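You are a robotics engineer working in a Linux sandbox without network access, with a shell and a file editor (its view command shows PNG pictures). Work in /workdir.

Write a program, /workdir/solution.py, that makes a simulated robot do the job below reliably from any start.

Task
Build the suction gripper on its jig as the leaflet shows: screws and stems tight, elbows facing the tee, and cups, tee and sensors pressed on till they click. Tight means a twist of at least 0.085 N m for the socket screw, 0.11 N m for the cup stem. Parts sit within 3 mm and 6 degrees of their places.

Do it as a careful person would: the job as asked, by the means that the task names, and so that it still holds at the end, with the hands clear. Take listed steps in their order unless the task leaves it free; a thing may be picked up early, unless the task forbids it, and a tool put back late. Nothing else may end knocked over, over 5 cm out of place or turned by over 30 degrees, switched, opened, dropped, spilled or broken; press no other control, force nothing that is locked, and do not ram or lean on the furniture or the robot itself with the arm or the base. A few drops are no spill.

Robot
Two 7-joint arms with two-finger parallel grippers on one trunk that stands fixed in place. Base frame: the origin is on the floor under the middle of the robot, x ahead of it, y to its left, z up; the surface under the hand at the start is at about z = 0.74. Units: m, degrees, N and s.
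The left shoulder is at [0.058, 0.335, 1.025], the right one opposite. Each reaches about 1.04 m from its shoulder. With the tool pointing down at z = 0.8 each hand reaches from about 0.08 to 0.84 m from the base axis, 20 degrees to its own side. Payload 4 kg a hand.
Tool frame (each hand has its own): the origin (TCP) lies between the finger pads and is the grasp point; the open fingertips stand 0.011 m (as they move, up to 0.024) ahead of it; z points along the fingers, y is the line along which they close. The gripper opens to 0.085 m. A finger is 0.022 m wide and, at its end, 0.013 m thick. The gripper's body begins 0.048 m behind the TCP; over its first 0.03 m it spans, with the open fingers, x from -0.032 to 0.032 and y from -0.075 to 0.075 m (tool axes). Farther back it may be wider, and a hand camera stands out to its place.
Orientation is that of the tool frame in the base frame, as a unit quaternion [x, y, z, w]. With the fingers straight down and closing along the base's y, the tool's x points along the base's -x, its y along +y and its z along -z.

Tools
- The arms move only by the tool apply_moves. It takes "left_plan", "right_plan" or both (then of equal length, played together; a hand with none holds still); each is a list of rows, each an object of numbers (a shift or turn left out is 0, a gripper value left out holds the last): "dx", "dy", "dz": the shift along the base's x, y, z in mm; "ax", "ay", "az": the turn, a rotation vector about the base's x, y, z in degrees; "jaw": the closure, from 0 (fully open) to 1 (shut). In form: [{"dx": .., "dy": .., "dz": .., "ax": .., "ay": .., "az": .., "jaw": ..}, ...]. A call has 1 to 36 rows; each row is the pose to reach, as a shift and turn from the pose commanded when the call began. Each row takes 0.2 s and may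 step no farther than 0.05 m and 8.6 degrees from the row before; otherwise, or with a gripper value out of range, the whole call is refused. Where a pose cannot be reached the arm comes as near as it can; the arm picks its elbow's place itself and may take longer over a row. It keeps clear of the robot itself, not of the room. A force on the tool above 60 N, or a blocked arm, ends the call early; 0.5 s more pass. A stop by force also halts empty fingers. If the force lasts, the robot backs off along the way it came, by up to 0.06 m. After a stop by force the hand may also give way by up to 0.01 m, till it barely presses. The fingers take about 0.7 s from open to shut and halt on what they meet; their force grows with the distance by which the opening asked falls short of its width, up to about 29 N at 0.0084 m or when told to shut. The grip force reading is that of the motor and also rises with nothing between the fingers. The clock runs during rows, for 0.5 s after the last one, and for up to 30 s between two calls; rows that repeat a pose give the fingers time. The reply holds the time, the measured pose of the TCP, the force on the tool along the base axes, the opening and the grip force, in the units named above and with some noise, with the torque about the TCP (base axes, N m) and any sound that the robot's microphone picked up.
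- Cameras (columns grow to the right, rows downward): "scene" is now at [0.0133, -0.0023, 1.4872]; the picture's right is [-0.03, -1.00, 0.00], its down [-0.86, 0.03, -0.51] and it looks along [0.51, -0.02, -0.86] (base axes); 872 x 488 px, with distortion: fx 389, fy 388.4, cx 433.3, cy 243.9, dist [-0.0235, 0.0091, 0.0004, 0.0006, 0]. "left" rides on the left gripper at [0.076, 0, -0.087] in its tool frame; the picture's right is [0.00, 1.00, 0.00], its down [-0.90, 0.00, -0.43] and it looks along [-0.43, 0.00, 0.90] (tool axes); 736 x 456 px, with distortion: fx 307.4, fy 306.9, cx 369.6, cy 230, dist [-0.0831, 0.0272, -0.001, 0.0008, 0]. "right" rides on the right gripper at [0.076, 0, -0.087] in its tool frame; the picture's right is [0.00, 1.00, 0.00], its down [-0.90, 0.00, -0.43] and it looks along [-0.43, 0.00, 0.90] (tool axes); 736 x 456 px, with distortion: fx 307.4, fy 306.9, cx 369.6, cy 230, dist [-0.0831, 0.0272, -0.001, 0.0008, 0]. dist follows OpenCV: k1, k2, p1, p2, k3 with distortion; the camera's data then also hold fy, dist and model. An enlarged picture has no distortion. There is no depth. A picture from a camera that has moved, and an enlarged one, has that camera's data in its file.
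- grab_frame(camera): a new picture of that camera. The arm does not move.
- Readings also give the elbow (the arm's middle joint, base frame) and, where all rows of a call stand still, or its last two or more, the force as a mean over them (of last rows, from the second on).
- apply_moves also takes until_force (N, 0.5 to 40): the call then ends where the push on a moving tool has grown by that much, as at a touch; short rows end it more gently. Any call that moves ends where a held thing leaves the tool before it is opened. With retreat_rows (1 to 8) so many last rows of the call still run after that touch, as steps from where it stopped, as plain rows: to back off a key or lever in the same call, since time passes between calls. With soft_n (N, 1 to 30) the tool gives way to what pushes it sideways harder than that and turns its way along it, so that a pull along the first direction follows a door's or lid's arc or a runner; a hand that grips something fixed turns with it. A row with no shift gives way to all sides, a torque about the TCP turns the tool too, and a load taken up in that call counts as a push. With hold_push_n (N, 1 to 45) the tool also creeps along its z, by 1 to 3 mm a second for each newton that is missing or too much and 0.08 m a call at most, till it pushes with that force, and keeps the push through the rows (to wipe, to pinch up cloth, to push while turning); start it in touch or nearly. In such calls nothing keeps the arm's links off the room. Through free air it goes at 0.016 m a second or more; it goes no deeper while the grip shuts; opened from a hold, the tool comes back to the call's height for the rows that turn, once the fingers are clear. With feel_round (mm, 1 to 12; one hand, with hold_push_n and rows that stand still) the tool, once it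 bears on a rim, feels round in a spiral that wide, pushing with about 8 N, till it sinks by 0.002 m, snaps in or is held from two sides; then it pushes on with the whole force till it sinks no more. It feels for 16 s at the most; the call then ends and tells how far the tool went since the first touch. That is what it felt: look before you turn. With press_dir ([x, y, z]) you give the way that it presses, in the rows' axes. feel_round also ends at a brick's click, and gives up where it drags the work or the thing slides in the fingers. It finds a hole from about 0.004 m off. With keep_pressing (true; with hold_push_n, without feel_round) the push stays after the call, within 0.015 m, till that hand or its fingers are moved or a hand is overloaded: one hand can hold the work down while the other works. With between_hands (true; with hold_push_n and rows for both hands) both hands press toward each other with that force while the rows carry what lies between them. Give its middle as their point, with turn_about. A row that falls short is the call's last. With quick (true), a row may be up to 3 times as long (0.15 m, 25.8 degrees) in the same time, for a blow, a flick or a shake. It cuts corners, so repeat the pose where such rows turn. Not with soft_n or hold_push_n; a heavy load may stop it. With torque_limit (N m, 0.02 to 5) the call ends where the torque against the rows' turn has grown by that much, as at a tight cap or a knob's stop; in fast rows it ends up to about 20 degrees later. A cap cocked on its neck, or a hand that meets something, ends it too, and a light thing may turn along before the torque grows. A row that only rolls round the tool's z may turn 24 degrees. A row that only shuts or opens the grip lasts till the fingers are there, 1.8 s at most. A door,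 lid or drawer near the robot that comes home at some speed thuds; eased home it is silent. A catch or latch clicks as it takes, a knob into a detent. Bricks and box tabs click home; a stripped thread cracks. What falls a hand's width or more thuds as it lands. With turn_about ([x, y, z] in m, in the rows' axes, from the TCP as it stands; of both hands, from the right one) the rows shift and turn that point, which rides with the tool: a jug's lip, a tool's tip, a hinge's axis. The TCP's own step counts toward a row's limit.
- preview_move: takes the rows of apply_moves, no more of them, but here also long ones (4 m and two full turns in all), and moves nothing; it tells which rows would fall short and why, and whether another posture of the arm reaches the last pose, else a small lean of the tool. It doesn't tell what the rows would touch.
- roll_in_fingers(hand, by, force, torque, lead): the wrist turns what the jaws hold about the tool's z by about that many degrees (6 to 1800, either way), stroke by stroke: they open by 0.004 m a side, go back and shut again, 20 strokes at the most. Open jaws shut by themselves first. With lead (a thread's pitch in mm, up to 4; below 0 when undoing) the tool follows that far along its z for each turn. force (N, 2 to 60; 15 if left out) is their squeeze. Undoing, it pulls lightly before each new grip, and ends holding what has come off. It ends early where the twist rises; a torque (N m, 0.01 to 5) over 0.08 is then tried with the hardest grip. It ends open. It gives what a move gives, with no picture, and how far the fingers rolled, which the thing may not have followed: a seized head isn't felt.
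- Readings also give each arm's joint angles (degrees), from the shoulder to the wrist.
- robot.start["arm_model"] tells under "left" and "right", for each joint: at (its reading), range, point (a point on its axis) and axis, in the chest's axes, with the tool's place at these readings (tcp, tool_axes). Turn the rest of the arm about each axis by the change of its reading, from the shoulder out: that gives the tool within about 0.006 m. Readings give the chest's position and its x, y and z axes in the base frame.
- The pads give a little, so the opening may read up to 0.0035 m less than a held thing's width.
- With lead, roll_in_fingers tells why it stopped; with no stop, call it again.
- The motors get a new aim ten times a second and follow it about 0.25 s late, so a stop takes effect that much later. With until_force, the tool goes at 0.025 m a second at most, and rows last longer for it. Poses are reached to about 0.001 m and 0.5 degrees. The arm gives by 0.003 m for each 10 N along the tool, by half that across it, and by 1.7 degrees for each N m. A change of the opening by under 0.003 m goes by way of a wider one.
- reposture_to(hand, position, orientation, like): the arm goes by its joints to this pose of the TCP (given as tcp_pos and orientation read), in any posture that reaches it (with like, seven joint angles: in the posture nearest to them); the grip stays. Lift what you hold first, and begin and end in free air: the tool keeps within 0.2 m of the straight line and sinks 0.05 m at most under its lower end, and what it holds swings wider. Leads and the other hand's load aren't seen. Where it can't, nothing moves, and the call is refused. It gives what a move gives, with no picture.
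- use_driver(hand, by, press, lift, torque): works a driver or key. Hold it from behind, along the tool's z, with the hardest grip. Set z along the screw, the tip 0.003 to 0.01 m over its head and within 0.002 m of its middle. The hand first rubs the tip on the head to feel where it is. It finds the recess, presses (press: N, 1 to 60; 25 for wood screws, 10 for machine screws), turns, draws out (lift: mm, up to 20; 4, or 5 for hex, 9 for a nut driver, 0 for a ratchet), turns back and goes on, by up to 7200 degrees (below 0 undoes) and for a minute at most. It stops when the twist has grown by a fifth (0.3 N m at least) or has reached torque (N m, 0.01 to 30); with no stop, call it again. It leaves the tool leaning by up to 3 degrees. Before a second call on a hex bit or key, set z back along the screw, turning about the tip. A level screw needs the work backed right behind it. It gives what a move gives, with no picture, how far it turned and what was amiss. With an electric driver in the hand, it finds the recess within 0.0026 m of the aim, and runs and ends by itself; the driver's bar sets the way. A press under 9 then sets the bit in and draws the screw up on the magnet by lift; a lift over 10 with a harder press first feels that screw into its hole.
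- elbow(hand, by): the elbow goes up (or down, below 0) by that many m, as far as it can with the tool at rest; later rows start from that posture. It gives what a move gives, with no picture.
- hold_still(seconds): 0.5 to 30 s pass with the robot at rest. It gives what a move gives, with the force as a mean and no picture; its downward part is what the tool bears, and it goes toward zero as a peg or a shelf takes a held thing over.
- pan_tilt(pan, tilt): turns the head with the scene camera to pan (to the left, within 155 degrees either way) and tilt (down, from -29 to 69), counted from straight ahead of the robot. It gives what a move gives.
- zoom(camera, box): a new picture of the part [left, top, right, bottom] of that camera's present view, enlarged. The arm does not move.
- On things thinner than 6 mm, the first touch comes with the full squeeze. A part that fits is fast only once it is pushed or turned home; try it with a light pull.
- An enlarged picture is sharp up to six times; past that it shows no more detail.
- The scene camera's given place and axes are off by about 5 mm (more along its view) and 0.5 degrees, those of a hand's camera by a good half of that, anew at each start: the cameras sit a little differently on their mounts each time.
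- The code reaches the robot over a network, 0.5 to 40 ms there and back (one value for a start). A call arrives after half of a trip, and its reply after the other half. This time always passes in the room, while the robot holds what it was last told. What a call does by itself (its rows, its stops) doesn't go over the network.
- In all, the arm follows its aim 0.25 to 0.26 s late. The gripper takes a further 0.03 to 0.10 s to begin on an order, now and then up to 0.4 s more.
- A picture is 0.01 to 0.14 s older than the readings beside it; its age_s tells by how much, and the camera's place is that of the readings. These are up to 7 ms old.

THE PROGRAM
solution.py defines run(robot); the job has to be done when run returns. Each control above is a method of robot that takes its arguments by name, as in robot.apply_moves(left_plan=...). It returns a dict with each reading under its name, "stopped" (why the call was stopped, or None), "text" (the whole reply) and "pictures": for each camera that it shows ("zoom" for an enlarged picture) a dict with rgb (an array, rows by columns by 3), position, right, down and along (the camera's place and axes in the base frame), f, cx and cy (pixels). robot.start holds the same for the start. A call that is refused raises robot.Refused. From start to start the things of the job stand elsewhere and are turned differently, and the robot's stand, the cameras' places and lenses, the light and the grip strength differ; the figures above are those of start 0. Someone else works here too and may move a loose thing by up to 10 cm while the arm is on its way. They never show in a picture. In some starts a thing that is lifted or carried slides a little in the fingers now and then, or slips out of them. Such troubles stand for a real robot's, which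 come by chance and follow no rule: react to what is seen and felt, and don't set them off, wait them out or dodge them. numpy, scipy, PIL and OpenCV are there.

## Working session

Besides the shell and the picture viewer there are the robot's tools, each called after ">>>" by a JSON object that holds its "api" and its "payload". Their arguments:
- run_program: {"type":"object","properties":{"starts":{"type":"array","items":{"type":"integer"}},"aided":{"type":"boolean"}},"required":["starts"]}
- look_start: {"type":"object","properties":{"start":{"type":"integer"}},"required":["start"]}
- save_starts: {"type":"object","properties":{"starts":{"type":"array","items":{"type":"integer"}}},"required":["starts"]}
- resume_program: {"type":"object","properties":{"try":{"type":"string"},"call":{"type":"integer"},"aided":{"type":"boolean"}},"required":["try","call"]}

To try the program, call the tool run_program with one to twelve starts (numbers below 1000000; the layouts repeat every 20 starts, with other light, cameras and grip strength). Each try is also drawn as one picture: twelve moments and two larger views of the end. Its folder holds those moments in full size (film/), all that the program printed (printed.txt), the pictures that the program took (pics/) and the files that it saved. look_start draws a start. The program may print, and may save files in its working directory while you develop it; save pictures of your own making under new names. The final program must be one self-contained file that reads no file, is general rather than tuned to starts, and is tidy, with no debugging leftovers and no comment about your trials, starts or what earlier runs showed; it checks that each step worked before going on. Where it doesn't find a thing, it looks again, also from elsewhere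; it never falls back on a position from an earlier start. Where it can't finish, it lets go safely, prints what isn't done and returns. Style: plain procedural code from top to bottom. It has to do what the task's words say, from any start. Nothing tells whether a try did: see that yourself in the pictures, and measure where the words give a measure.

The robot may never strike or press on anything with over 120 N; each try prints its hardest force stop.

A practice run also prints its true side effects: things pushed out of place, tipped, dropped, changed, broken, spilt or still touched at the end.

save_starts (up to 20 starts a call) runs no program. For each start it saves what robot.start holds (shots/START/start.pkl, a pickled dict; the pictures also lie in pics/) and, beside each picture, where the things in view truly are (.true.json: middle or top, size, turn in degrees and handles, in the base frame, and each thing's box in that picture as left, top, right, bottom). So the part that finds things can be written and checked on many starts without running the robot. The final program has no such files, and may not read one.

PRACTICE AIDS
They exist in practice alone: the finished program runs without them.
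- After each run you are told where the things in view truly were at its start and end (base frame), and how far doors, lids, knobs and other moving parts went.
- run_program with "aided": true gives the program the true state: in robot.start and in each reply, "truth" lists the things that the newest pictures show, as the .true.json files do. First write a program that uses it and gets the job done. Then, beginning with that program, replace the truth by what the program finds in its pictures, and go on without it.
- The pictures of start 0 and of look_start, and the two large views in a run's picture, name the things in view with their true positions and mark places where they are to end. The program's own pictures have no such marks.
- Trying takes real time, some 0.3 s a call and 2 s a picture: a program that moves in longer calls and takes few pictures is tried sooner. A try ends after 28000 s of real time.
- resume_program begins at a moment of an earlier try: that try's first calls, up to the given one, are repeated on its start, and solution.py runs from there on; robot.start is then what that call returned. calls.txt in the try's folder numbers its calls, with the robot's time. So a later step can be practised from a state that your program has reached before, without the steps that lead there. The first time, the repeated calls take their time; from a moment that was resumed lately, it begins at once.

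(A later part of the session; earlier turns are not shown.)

>>> {"api": "run_program", "payload": {"starts": [103,109,117,121,123,71,35,49,13,18,56,16], "aided": true}}

```text
start 103: the program ran to its end; ended at 529 s after 307 calls; force stops 0; side effects: none; picture: runs/038_start103/film.png
truly, at the start (base frame, m): head block middle [0.581, -0.169, 0.76], turned 168.0 degrees; cross bar middle [0.679, 0.038, 0.76], turned -89.0 degrees; dowel pin middle [0.486, 0.244, 0.757], turned -92.0 degrees; banjo elbow middle [0.504, -0.138, 0.746], turned 118.0 degrees; brass spacer middle [0.679, -0.184, 0.745], turned -97.0 degrees; dowel pin middle [0.541, 0.242, 0.757], turned -92.0 degrees; banjo elbow middle [0.407, 0.075, 0.746], turned 126.0 degrees; brass spacer middle [0.689, -0.105, 0.745], turned -137.0 degrees; socket screw middle [0.49, 0.352, 0.755], turned -92.0 degrees; socket screw middle [0.488, 0.298, 0.755], turned -92.0 degrees; cup stem middle [0.545, 0.35, 0.772], turned -92.0 degrees; cup stem middle [0.543, 0.296, 0.772], turned -92.0 degrees; suction cup middle [0.454, -0.294, 0.749], turned -42.0 degrees; suction cup middle [0.595, 0.006, 0.749], turned -178.0 degrees; plate sensor middle [0.6, 0.348, 0.773], turned -92.0 degrees; plate sensor middle [0.598, 0.294, 0.773], turned -92.0 degrees
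truly, at the end (base frame, m): head block middle [0.51, 0.05, 0.802], turned -92.0 degrees; cross bar middle [0.51, 0.05, 0.826], turned -92.0 degrees; dowel pin middle [0.524, 0.05, 0.822], turned -89.0 degrees; banjo elbow middle [0.504, -0.138, 0.746], turned 118.0 degrees; brass spacer middle [0.679, -0.184, 0.745], turned -97.0 degrees; dowel pin middle [0.496, 0.05, 0.822], turned -59.0 degrees; banjo elbow middle [0.407, 0.075, 0.746], turned 126.0 degrees; brass spacer middle [0.689, -0.105, 0.745], turned -137.0 degrees; socket screw middle [0.511, 0.068, 0.826], turned -5.0 degrees; socket screw middle [0.51, 0.032, 0.826], turned 15.0 degrees; cup stem middle [0.545, 0.35, 0.772], turned -92.0 degrees; cup stem middle [0.543, 0.296, 0.772], turned -92.0 degrees; suction cup middle [0.454, -0.294, 0.749], turned -42.0 degrees; suction cup middle [0.595, 0.006, 0.749], turned -178.0 degrees; plate sensor middle [0.6, 0.348, 0.773], turned -92.0 degrees; plate sensor middle [0.598, 0.294, 0.773], turned -92.0 degrees
The gripper is built.

start 109: the program ran to its end; ended at 785 s after 424 calls; force stops 0; side effects: none; picture: runs/038_start109/film.png
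truly, at the start (base frame, m): head block middle [0.66, -0.372, 0.76], turned -130.0 degrees; cross bar middle [0.628, -0.037, 0.76], turned -86.0 degrees; dowel pin middle [0.361, 0.124, 0.757], turned -92.0 degrees; banjo elbow middle [0.65, 0.112, 0.746], turned 48.0 degrees; brass spacer middle [0.675, -0.297, 0.745], turned 33.0 degrees; dowel pin middle [0.416, 0.122, 0.757], turned -92.0 degrees; banjo elbow middle [0.574, -0.203, 0.746], turned 40.0 degrees; brass spacer middle [0.462, -0.193, 0.745], turned 98.0 degrees; socket screw middle [0.365, 0.232, 0.755], turned -92.0 degrees; socket screw middle [0.363, 0.178, 0.755], turned -92.0 degrees; cup stem middle [0.42, 0.23, 0.772], turned -92.0 degrees; cup stem middle [0.418, 0.176, 0.772], turned -92.0 degrees; suction cup middle [0.345, -0.23, 0.749], turned 128.0 degrees; suction cup middle [0.401, -0.265, 0.749], turned -110.0 degrees; plate sensor middle [0.475, 0.229, 0.773], turned -92.0 degrees; plate sensor middle [0.473, 0.175, 0.773], turned -92.0 degrees
truly, at the end (base frame, m): head block middle [0.46, -0.05, 0.802], turned -92.0 degrees; cross bar middle [0.46, -0.05, 0.826], turned -91.0 degrees; dowel pin middle [0.474, -0.05, 0.822], turned -56.0 degrees; banjo elbow middle [0.65, 0.112, 0.746], turned 48.0 degrees; brass spacer middle [0.675, -0.297, 0.745], turned 33.0 degrees; dowel pin middle [0.446, -0.05, 0.822], turned 4.0 degrees; banjo elbow middle [0.574, -0.203, 0.746], turned 40.0 degrees; brass spacer middle [0.462, -0.193, 0.745], turned 98.0 degrees; socket screw middle [0.461, -0.032, 0.826], turned -80.0 degrees; socket screw middle [0.46, -0.068, 0.826], turned 65.0 degrees; cup stem middle [0.42, 0.23, 0.772], turned -92.0 degrees; cup stem middle [0.418, 0.176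, 0.772], turned -92.0 degrees; suction cup middle [0.345, -0.23, 0.749], turned 128.0 degrees; suction cup middle [0.401, -0.265, 0.749], turned -110.0 degrees; plate sensor middle [0.475, 0.229, 0.773], turned -92.0 degrees; plate sensor middle [0.473, 0.175, 0.773], turned -92.0 degrees
The gripper is built.

start 117: the program ran to its end; ended at 903 s after 460 calls; force stops 0; side effects: none; picture: runs/038_start117/film.png
truly, at the start (base frame, m): head block middle [0.55, -0.161, 0.76], turned 38.0 degrees; cross bar middle [0.537, 0.064, 0.76], turned -73.0 degrees; dowel pin middle [0.268, 0.174, 0.757], turned -95.0 degrees; banjo elbow middle [0.452, -0.131, 0.746], turned 139.0 degrees; brass spacer middle [0.276, -0.132, 0.745], turned -124.0 degrees; dowel pin middle [0.323, 0.169, 0.757], turned -95.0 degrees; banjo elbow middle [0.32, -0.252, 0.746], turned -31.0 degrees; brass spacer middle [0.392, -0.126, 0.745], turned -60.0 degrees; socket screw middle [0.278, 0.281, 0.755], turned -95.0 degrees; socket screw middle [0.273, 0.227, 0.755], turned -95.0 degrees; cup stem middle [0.333, 0.276, 0.772], turned -95.0 degrees; cup stem middle [0.328, 0.222, 0.772], turned -95.0 degrees; suction cup middle [0.435, -0.244, 0.749], turned -162.0 degrees; suction cup middle [0.451, -0.077, 0.749], turned 66.0 degrees; plate sensor middle [0.388, 0.271, 0.773], turned -95.0 degrees; plate sensor middle [0.383, 0.217, 0.773], turned -95.0 degrees
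truly, at the end (base frame, m): head block middle [0.36, 0.0, 0.802], turned 88.0 degrees; cross bar middle [0.359, 0.0, 0.826], turned -89.0 degrees; banjo elbow middle [0.452, -0.131, 0.746], turned 139.0 degrees; brass spacer middle [0.276, -0.132, 0.745], turned -124.0 degrees; dowel pin middle [0.346, 0.0, 0.822], turned -33.0 degrees; banjo elbow middle [0.32, -0.252, 0.746], turned -31.0 degrees; brass spacer middle [0.392, -0.126, 0.745], turned -60.0 degrees; socket screw middle [0.278, 0.281, 0.755], turned -95.0 degrees; socket screw middle [0.359, -0.018, 0.826], turned 46.0 degrees; cup stem middle [0.333, 0.276, 0.772], turned -95.0 degrees; cup stem middle [0.328, 0.222, 0.772], turned -95.0 degrees; suction cup middle [0.435, -0.244, 0.749], turned -162.0 degrees; suction cup middle [0.451, -0.077, 0.749], turned 66.0 degrees; plate sensor middle [0.388, 0.271, 0.773], turned -95.0 degrees; plate sensor middle [0.383, 0.217, 0.773], turned -95.0 degrees; tube tee middle [0.433, 0.172, 0.765], turned -95.0 degrees
STOPPED BY RuntimeError('dev time cap')

start 121: the program ran to its end; ended at 554 s after 319 calls; force stops 0; side effects: none; picture: runs/038_start121/film.png
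truly, at the start (base frame, m): head block middle [0.364, -0.306, 0.76], turned 177.0 degrees; cross bar middle [0.62, -0.1, 0.76], turned -90.0 degrees; dowel pin middle [0.425, 0.075, 0.757], turned -86.0 degrees; banjo elbow middle [0.56, -0.138, 0.746], turned -68.0 degrees; brass spacer middle [0.557, -0.042, 0.745], turned -124.0 degrees; dowel pin middle [0.48, 0.078, 0.757], turned -86.0 degrees; banjo elbow middle [0.578, -0.251, 0.746], turned 71.0 degrees; brass spacer middle [0.578, -0.395, 0.745], turned 128.0 degrees; socket screw middle [0.418, 0.182, 0.755], turned -86.0 degrees; socket screw middle [0.421, 0.128, 0.755], turned -86.0 degrees; cup stem middle [0.473, 0.186, 0.772], turned -86.0 degrees; cup stem middle [0.476, 0.132, 0.772], turned -86.0 degrees; suction cup middle [0.467, -0.377, 0.749], turned 115.0 degrees; suction cup middle [0.547, -0.343, 0.749], turned 2.0 degrees; plate sensor middle [0.528, 0.189, 0.773], turned -86.0 degrees; plate sensor middle [0.531, 0.135, 0.773], turned -86.0 degrees
truly, at the end (base frame, m): head block middle [0.46, -0.1, 0.802], turned -92.0 degrees; cross bar middle [0.46, -0.1, 0.826], turned -90.0 degrees; dowel pin middle [0.474, -0.1, 0.822], turned -58.0 degrees; banjo elbow middle [0.56, -0.138, 0.746], turned -68.0 degrees; brass spacer middle [0.557, -0.042, 0.745], turned -124.0 degrees; dowel pin middle [0.446, -0.099, 0.822], turned 8.0 degrees; banjo elbow middle [0.578, -0.251, 0.746], turned 71.0 degrees; brass spacer middle [0.578, -0.395, 0.745], turned 128.0 degrees; socket screw middle [0.461, -0.082, 0.826], turned 60.0 degrees; socket screw middle [0.46, -0.118, 0.826], turned 76.0 degrees; cup stem middle [0.473, 0.186, 0.772], turned -86.0 degrees; cup stem middle [0.476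, 0.132, 0.772], turned -86.0 degrees; suction cup middle [0.467, -0.377, 0.749], turned 115.0 degrees; suction cup middle [0.547, -0.343, 0.749], turned 2.0 degrees; plate sensor middle [0.528, 0.189, 0.773], turned -86.0 degrees; plate sensor middle [0.531, 0.135, 0.773], turned -86.0 degrees
The gripper is built.

start 123: the program ran to its end; ended at 653 s after 309 calls; force stops 0; side effects: none; picture: runs/038_start123/film.png
truly, at the start (base frame, m): head block middle [0.581, -0.169, 0.76], turned 168.0 degrees; cross bar middle [0.679, 0.038, 0.76], turned -89.0 degrees; dowel pin middle [0.486, 0.245, 0.757], turned -92.0 degrees; banjo elbow middle [0.504, -0.138, 0.746], turned 118.0 degrees; brass spacer middle [0.68, -0.184, 0.745], turned -97.0 degrees; dowel pin middle [0.541, 0.242, 0.757], turned -92.0 degrees; banjo elbow middle [0.407, 0.075, 0.746], turned 126.0 degrees; brass spacer middle [0.689, -0.105, 0.745], turned -137.0 degrees; socket screw middle [0.49, 0.353, 0.755], turned -92.0 degrees; socket screw middle [0.488, 0.299, 0.755], turned -92.0 degrees; cup stem middle [0.545, 0.35, 0.772], turned -92.0 degrees; cup stem middle [0.543, 0.296, 0.772], turned -92.0 degrees; suction cup middle [0.454, -0.294, 0.749], turned -42.0 degrees; suction cup middle [0.595, 0.006, 0.749], turned -178.0 degrees; plate sensor middle [0.6, 0.348, 0.773], turned -92.0 degrees; plate sensor middle [0.598, 0.294, 0.773], turned -92.0 degrees
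truly, at the end (base frame, m): head block middle [0.51, 0.05, 0.802], turned -92.0 degrees; cross bar middle [0.51, 0.05, 0.826], turned -90.0 degrees; dowel pin middle [0.524, 0.05, 0.822], turned -67.0 degrees; banjo elbow middle [0.504, -0.138, 0.746], turned 118.0 degrees; brass spacer middle [0.68, -0.184, 0.745], turned -97.0 degrees; dowel pin middle [0.496, 0.05, 0.822], turned -52.0 degrees; banjo elbow middle [0.407, 0.075, 0.746], turned 126.0 degrees; brass spacer middle [0.689, -0.105, 0.745], turned -137.0 degrees; socket screw middle [0.51, 0.068, 0.826], turned -115.0 degrees; socket screw middle [0.509, 0.032, 0.826], turned 18.0 degrees; cup stem middle [0.545, 0.35, 0.772], turned -92.0 degrees; cup stem middle [0.543, 0.296, 0.772], turned -92.0 degrees; suction cup middle [0.454, -0.294, 0.749], turned -42.0 degrees; suction cup middle [0.595, 0.006, 0.749], turned -178.0 degrees; plate sensor middle [0.6, 0.348, 0.773], turned -92.0 degrees; plate sensor middle [0.598, 0.294, 0.773], turned -92.0 degrees
The gripper is built.

start 71: the program ran to its end; ended at 503 s after 286 calls; force stops 0; side effects: none; picture: runs/038_start71/film.png
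truly, at the start (base frame, m): head block middle [0.345, -0.264, 0.76], turned 135.0 degrees; cross bar middle [0.578, 0.007, 0.76], turned -84.0 degrees; dowel pin middle [0.331, 0.158, 0.757], turned -87.0 degrees; banjo elbow middle [0.497, -0.082, 0.746], turned -76.0 degrees; brass spacer middle [0.53, -0.129, 0.745], turned 176.0 degrees; dowel pin middle [0.386, 0.161, 0.757], turned -87.0 degrees; banjo elbow middle [0.292, -0.071, 0.746], turned -22.0 degrees; brass spacer middle [0.505, -0.188, 0.745], turned -39.0 degrees; socket screw middle [0.326, 0.266, 0.755], turned -87.0 degrees; socket screw middle [0.328, 0.212, 0.755], turned -87.0 degrees; cup stem middle [0.381, 0.269, 0.772], turned -87.0 degrees; cup stem middle [0.383, 0.215, 0.772], turned -87.0 degrees; suction cup middle [0.302, -0.179, 0.749], turned -161.0 degrees; suction cup middle [0.542, -0.309, 0.749], turned -76.0 degrees; plate sensor middle [0.436, 0.271, 0.773], turned -87.0 degrees; plate sensor middle [0.438, 0.217, 0.773], turned -87.0 degrees
truly, at the end (base frame, m): head block middle [0.41, 0.0, 0.802], turned 88.0 degrees; cross bar middle [0.409, 0.0, 0.826], turned -90.0 degrees; dowel pin middle [0.424, -0.001, 0.822], turned -37.0 degrees; banjo elbow middle [0.497, -0.082, 0.746], turned -76.0 degrees; brass spacer middle [0.53, -0.129, 0.745], turned 176.0 degrees; dowel pin middle [0.396, 0.0, 0.822], turned 6.0 degrees; banjo elbow middle [0.292, -0.071, 0.746], turned -22.0 degrees; brass spacer middle [0.505, -0.188, 0.745], turned -39.0 degrees; socket screw middle [0.41, 0.018, 0.826], turned 50.0 degrees; socket screw middle [0.409, -0.018, 0.826], turned 73.0 degrees; cup stem middle [0.381, 0.269, 0.772], turned -87.0 degrees; cup stem middle [0.383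, 0.215, 0.772], turned -87.0 degrees; suction cup middle [0.302, -0.179, 0.749], turned -161.0 degrees; suction cup middle [0.542, -0.309, 0.749], turned -76.0 degrees; plate sensor middle [0.436, 0.271, 0.773], turned -87.0 degrees; plate sensor middle [0.438, 0.217, 0.773], turned -87.0 degrees
The gripper is built.

start 35: the program ran to its end; ended at 566 s after 328 calls; force stops 1, the hardest at 60 N; side effects: none; picture: runs/038_start35/film.png
truly, at the start (base frame, m): head block middle [0.435, -0.145, 0.76], turned -88.0 degrees; cross bar middle [0.515, -0.003, 0.76], turned -93.0 degrees; banjo elbow middle [0.354, -0.274, 0.746], turned -20.0 degrees; brass spacer middle [0.478, -0.31, 0.745], turned 36.0 degrees; dowel pin middle [0.376, 0.22, 0.757], turned -88.0 degrees; banjo elbow middle [0.564, -0.175, 0.746], turned 54.0 degrees; brass spacer middle [0.587, -0.012, 0.745], turned 95.0 degrees; cup stem middle [0.372, 0.328, 0.772], turned -88.0 degrees; cup stem middle [0.374, 0.274, 0.772], turned -88.0 degrees; suction cup middle [0.382, -0.132, 0.749], turned 169.0 degrees; suction cup middle [0.63, -0.15, 0.749], turned 79.0 degrees; plate sensor middle [0.426, 0.33, 0.773], turned -88.0 degrees; plate sensor middle [0.429, 0.276, 0.773], turned -88.0 degrees; tube tee middle [0.484, 0.238, 0.765], turned -88.0 degrees; t-handle hex key middle [0.486, 0.336, 0.803], turned -88.0 degrees; parts rack middle [0.401, 0.275, 0.765], turned -88.0 degrees
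truly, at the end (base frame, m): head block middle [0.41, 0.05, 0.802], turned -92.0 degrees; cross bar middle [0.41, 0.05, 0.826], turned -93.0 degrees; banjo elbow middle [0.354, -0.274, 0.746], turned -20.0 degrees; brass spacer middle [0.478, -0.31, 0.745], turned 36.0 degrees; dowel pin middle [0.396, 0.051, 0.822], turned -20.0 degrees; banjo elbow middle [0.564, -0.175, 0.746], turned 54.0 degrees; brass spacer middle [0.587, -0.012, 0.745], turned 95.0 degrees; socket screw middle [0.411, 0.068, 0.826], turned 48.0 degrees; socket screw middle [0.41, 0.032, 0.826], turned 74.0 degrees; cup stem middle [0.372, 0.328, 0.772], turned -88.0 degrees; cup stem middle [0.374, 0.274, 0.772], turned -88.0 degrees; suction cup middle [0.382, -0.132, 0.749], turned 169.0 degrees; suction cup middle [0.63, -0.15, 0.749], turned 79.0 degrees; plate sensor middle [0.426, 0.33, 0.773], turned -88.0 degrees; plate sensor middle [0.429, 0.276, 0.773], turned -88.0 degrees; tube tee middle [0.484, 0.238, 0.765], turned -88.0 degrees
The gripper is built.

start 49: the program ran to its end; ended at 563 s after 314 calls; force stops 0; side effects: none; picture: runs/038_start49/film.png
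truly, at the start (base frame, m): head block middle [0.66, -0.372, 0.76], turned -130.0 degrees; cross bar middle [0.628, -0.037, 0.76], turned -86.0 degrees; dowel pin middle [0.361, 0.124, 0.757], turned -92.0 degrees; banjo elbow middle [0.65, 0.112, 0.746], turned 48.0 degrees; brass spacer middle [0.675, -0.297, 0.745], turned 33.0 degrees; dowel pin middle [0.416, 0.122, 0.757], turned -92.0 degrees; banjo elbow middle [0.574, -0.203, 0.746], turned 40.0 degrees; brass spacer middle [0.462, -0.193, 0.745], turned 98.0 degrees; socket screw middle [0.365, 0.232, 0.755], turned -92.0 degrees; socket screw middle [0.363, 0.178, 0.755], turned -92.0 degrees; cup stem middle [0.42, 0.23, 0.772], turned -92.0 degrees; cup stem middle [0.418, 0.176, 0.772], turned -92.0 degrees; suction cup middle [0.345, -0.23, 0.749], turned 128.0 degrees; suction cup middle [0.401, -0.265, 0.749], turned -110.0 degrees; plate sensor middle [0.475, 0.229, 0.773], turned -92.0 degrees; plate sensor middle [0.473, 0.175, 0.773], turned -92.0 degrees
truly, at the end (base frame, m): head block middle [0.46, -0.05, 0.802], turned -92.0 degrees; cross bar middle [0.46, -0.05, 0.826], turned -92.0 degrees; dowel pin middle [0.474, -0.05, 0.822], turned -75.0 degrees; banjo elbow middle [0.65, 0.112, 0.746], turned 48.0 degrees; brass spacer middle [0.675, -0.297, 0.745], turned 33.0 degrees; dowel pin middle [0.446, -0.049, 0.822], turned -59.0 degrees; banjo elbow middle [0.574, -0.203, 0.746], turned 40.0 degrees; brass spacer middle [0.462, -0.193, 0.745], turned 98.0 degrees; socket screw middle [0.461, -0.032, 0.826], turned 59.0 degrees; socket screw middle [0.46, -0.068, 0.826], turned 60.0 degrees; cup stem middle [0.42, 0.23, 0.772], turned -92.0 degrees; cup stem middle [0.418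, 0.176, 0.772], turned -92.0 degrees; suction cup middle [0.345, -0.23, 0.749], turned 128.0 degrees; suction cup middle [0.401, -0.265, 0.749], turned -110.0 degrees; plate sensor middle [0.475, 0.229, 0.773], turned -92.0 degrees; plate sensor middle [0.473, 0.175, 0.773], turned -92.0 degrees
The gripper is built.

start 13: the program ran to its end; ended at 734 s after 403 calls; force stops 0; side effects: none; picture: runs/038_start13/film.png
truly, at the start (base frame, m): head block middle [0.402, -0.37, 0.76], turned -21.0 degrees; cross bar middle [0.513, -0.133, 0.76], turned -74.0 degrees; dowel pin middle [0.332, 0.132, 0.757], turned -103.0 degrees; banjo elbow middle [0.464, -0.284, 0.746], turned 77.0 degrees; brass spacer middle [0.263, -0.188, 0.745], turned -30.0 degrees; dowel pin middle [0.386, 0.12, 0.757], turned -103.0 degrees; banjo elbow middle [0.551, -0.287, 0.746], turned -72.0 degrees; brass spacer middle [0.413, -0.25, 0.745], turned -160.0 degrees; socket screw middle [0.356, 0.238, 0.755], turned -103.0 degrees; socket screw middle [0.344, 0.185, 0.755], turned -103.0 degrees; cup stem middle [0.409, 0.226, 0.772], turned -103.0 degrees; cup stem middle [0.397, 0.173, 0.772], turned -103.0 degrees; suction cup middle [0.486, 0.015, 0.749], turned 60.0 degrees; suction cup middle [0.552, -0.388, 0.749], turned -74.0 degrees; plate sensor middle [0.463, 0.214, 0.773], turned -103.0 degrees; plate sensor middle [0.451, 0.161, 0.773], turned -103.0 degrees
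truly, at the end (base frame, m): head block middle [0.36, -0.1, 0.802], turned 88.0 degrees; cross bar middle [0.36, -0.1, 0.826], turned -90.0 degrees; dowel pin middle [0.374, -0.1, 0.822], turned -71.0 degrees; banjo elbow middle [0.464, -0.284, 0.746], turned 77.0 degrees; brass spacer middle [0.263, -0.188, 0.745], turned -30.0 degrees; dowel pin middle [0.346, -0.1, 0.822], turned -87.0 degrees; banjo elbow middle [0.551, -0.287, 0.746], turned -72.0 degrees; brass spacer middle [0.413, -0.25, 0.745], turned -160.0 degrees; socket screw middle [0.361, -0.082, 0.826], turned 43.0 degrees; socket screw middle [0.359, -0.118, 0.826], turned -33.0 degrees; cup stem middle [0.409, 0.226, 0.772], turned -103.0 degrees; cup stem middle [0.397, 0.173, 0.772], turned -103.0 degrees; suction cup middle [0.486, 0.015, 0.749], turned 60.0 degrees; suction cup middle [0.552, -0.388, 0.749], turned -74.0 degrees; plate sensor middle [0.463, 0.214, 0.773], turned -103.0 degrees; plate sensor middle [0.451, 0.161, 0.773], turned -103.0 degrees
The gripper is built.

start 18: the program ran to its end; ended at 677 s after 389 calls; force stops 0; side effects: none; picture: runs/038_start18/film.png
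truly, at the start (base frame, m): head block middle [0.289, -0.111, 0.76], turned -49.0 degrees; cross bar middle [0.522, 0.054, 0.76], turned -90.0 degrees; dowel pin middle [0.35, 0.273, 0.757], turned -67.0 degrees; banjo elbow middle [0.57, -0.155, 0.746], turned -133.0 degrees; brass spacer middle [0.257, 0.053, 0.745], turned 164.0 degrees; dowel pin middle [0.4, 0.295, 0.757], turned -67.0 degrees; banjo elbow middle [0.376, -0.046, 0.746], turned -157.0 degrees; brass spacer middle [0.244, -0.026, 0.745], turned -136.0 degrees; socket screw middle [0.307, 0.372, 0.755], turned -67.0 degrees; socket screw middle [0.328, 0.323, 0.755], turned -67.0 degrees; cup stem middle [0.357, 0.394, 0.772], turned -67.0 degrees; cup stem middle [0.379, 0.344, 0.772], turned -67.0 degrees; suction cup middle [0.4, -0.1, 0.749], turned -125.0 degrees; suction cup middle [0.477, -0.077, 0.749], turned -126.0 degrees; plate sensor middle [0.408, 0.416, 0.773], turned -67.0 degrees; plate sensor middle [0.429, 0.366, 0.773], turned -67.0 degrees
truly, at the end (base frame, m): head block middle [0.36, 0.1, 0.802], turned -92.0 degrees; cross bar middle [0.359, 0.1, 0.826], turned -91.0 degrees; dowel pin middle [0.374, 0.1, 0.822], turned -80.0 degrees; banjo elbow middle [0.57, -0.155, 0.746], turned -133.0 degrees; brass spacer middle [0.257, 0.053, 0.745], turned 164.0 degrees; dowel pin middle [0.346, 0.1, 0.822], turned -19.0 degrees; banjo elbow middle [0.376, -0.046, 0.746], turned -157.0 degrees; brass spacer middle [0.244, -0.026, 0.745], turned -136.0 degrees; socket screw middle [0.36, 0.118, 0.826], turned 55.0 degrees; socket screw middle [0.359, 0.082, 0.826], turned 89.0 degrees; cup stem middle [0.357, 0.394, 0.772], turned -67.0 degrees; cup stem middle [0.379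, 0.344, 0.772], turned -67.0 degrees; suction cup middle [0.4, -0.1, 0.749], turned -125.0 degrees; suction cup middle [0.477, -0.077, 0.749], turned -126.0 degrees; plate sensor middle [0.408, 0.416, 0.773], turned -67.0 degrees; plate sensor middle [0.429, 0.366, 0.773], turned -67.0 degrees
The gripper is built.

start 56: the program ran to its end; ended at 532 s after 273 calls; force stops 0; side effects: none; picture: runs/038_start56/film.png
truly, at the start (base frame, m): head block middle [0.675, -0.355, 0.76], turned 162.0 degrees; cross bar middle [0.647, -0.072, 0.76], turned -83.0 degrees; dowel pin middle [0.467, 0.174, 0.757], turned -116.0 degrees; banjo elbow middle [0.45, -0.182, 0.746], turned 0.0 degrees; brass spacer middle [0.381, -0.229, 0.745], turned -162.0 degrees; dowel pin middle [0.517, 0.15, 0.757], turned -116.0 degrees; banjo elbow middle [0.499, -0.266, 0.746], turned -132.0 degrees; brass spacer middle [0.437, -0.249, 0.745], turned -132.0 degrees; socket screw middle [0.515, 0.271, 0.755], turned -116.0 degrees; socket screw middle [0.491, 0.222, 0.755], turned -116.0 degrees; cup stem middle [0.564, 0.247, 0.772], turned -116.0 degrees; cup stem middle [0.54, 0.198, 0.772], turned -116.0 degrees; suction cup middle [0.679, -0.286, 0.749], turned -40.0 degrees; suction cup middle [0.574, -0.134, 0.749], turned -17.0 degrees; plate sensor middle [0.614, 0.223, 0.773], turned -116.0 degrees; plate sensor middle [0.59, 0.174, 0.773], turned -116.0 degrees
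truly, at the end (base frame, m): head block middle [0.46, -0.05, 0.802], turned -92.0 degrees; cross bar middle [0.46, -0.05, 0.826], turned -90.0 degrees; dowel pin middle [0.474, -0.05, 0.822], turned -82.0 degrees; banjo elbow middle [0.45, -0.182, 0.746], turned 0.0 degrees; brass spacer middle [0.381, -0.229, 0.745], turned -162.0 degrees; dowel pin middle [0.446, -0.05, 0.822], turned 9.0 degrees; banjo elbow middle [0.499, -0.266, 0.746], turned -132.0 degrees; brass spacer middle [0.437, -0.249, 0.745], turned -132.0 degrees; socket screw middle [0.461, -0.032, 0.826], turned -2.0 degrees; socket screw middle [0.459, -0.068, 0.826], turned -30.0 degrees; cup stem middle [0.564, 0.247, 0.772], turned -116.0 degrees; cup stem middle [0.54, 0.198, 0.772], turned -116.0 degrees; suction cup middle [0.679, -0.286, 0.749], turned -40.0 degrees; suction cup middle [0.574, -0.134, 0.749], turned -17.0 degrees; plate sensor middle [0.614, 0.223, 0.773], turned -116.0 degrees; plate sensor middle [0.59, 0.174, 0.773], turned -116.0 degrees
The gripper is built.

start 16: the program ran to its end; ended at 562 s after 322 calls; force stops 0; side effects: none; picture: runs/038_start16/film.png
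truly, at the start (base frame, m): head block middle [0.675, -0.355, 0.76], turned 162.0 degrees; cross bar middle [0.647, -0.072, 0.76], turned -83.0 degrees; dowel pin middle [0.467, 0.174, 0.757], turned -116.0 degrees; banjo elbow middle [0.45, -0.181, 0.746], turned 0.0 degrees; brass spacer middle [0.381, -0.228, 0.745], turned -162.0 degrees; dowel pin middle [0.517, 0.15, 0.757], turned -116.0 degrees; banjo elbow middle [0.499, -0.266, 0.746], turned -132.0 degrees; brass spacer middle [0.437, -0.249, 0.745], turned -132.0 degrees; socket screw middle [0.515, 0.271, 0.755], turned -116.0 degrees; socket screw middle [0.491, 0.222, 0.755], turned -116.0 degrees; cup stem middle [0.564, 0.247, 0.772], turned -116.0 degrees; cup stem middle [0.54, 0.198, 0.772], turned -116.0 degrees; suction cup middle [0.679, -0.285, 0.749], turned -40.0 degrees; suction cup middle [0.574, -0.134, 0.749], turned -17.0 degrees; plate sensor middle [0.613, 0.223, 0.773], turned -116.0 degrees; plate sensor middle [0.59, 0.174, 0.773], turned -116.0 degrees
truly, at the end (base frame, m): head block middle [0.46, -0.05, 0.802], turned -92.0 degrees; cross bar middle [0.459, -0.049, 0.826], turned -92.0 degrees; dowel pin middle [0.474, -0.05, 0.822], turned -115.0 degrees; banjo elbow middle [0.45, -0.181, 0.746], turned 0.0 degrees; brass spacer middle [0.381, -0.228, 0.745], turned -162.0 degrees; dowel pin middle [0.446, -0.049, 0.822], turned -168.0 degrees; banjo elbow middle [0.499, -0.266, 0.746], turned -132.0 degrees; brass spacer middle [0.437, -0.249, 0.745], turned -132.0 degrees; socket screw middle [0.461, -0.032, 0.826], turned -5.0 degrees; socket screw middle [0.46, -0.068, 0.826], turned -34.0 degrees; cup stem middle [0.564, 0.247, 0.772], turned -116.0 degrees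; cup stem middle [0.54, 0.198, 0.772], turned -116.0 degrees; suction cup middle [0.679, -0.285, 0.749], turned -40.0 degrees; suction cup middle [0.574, -0.134, 0.749], turned -17.0 degrees; plate sensor middle [0.613, 0.223, 0.773], turned -116.0 degrees; plate sensor middle [0.59, 0.174, 0.773], turned -116.0 degrees
The gripper is built.
```

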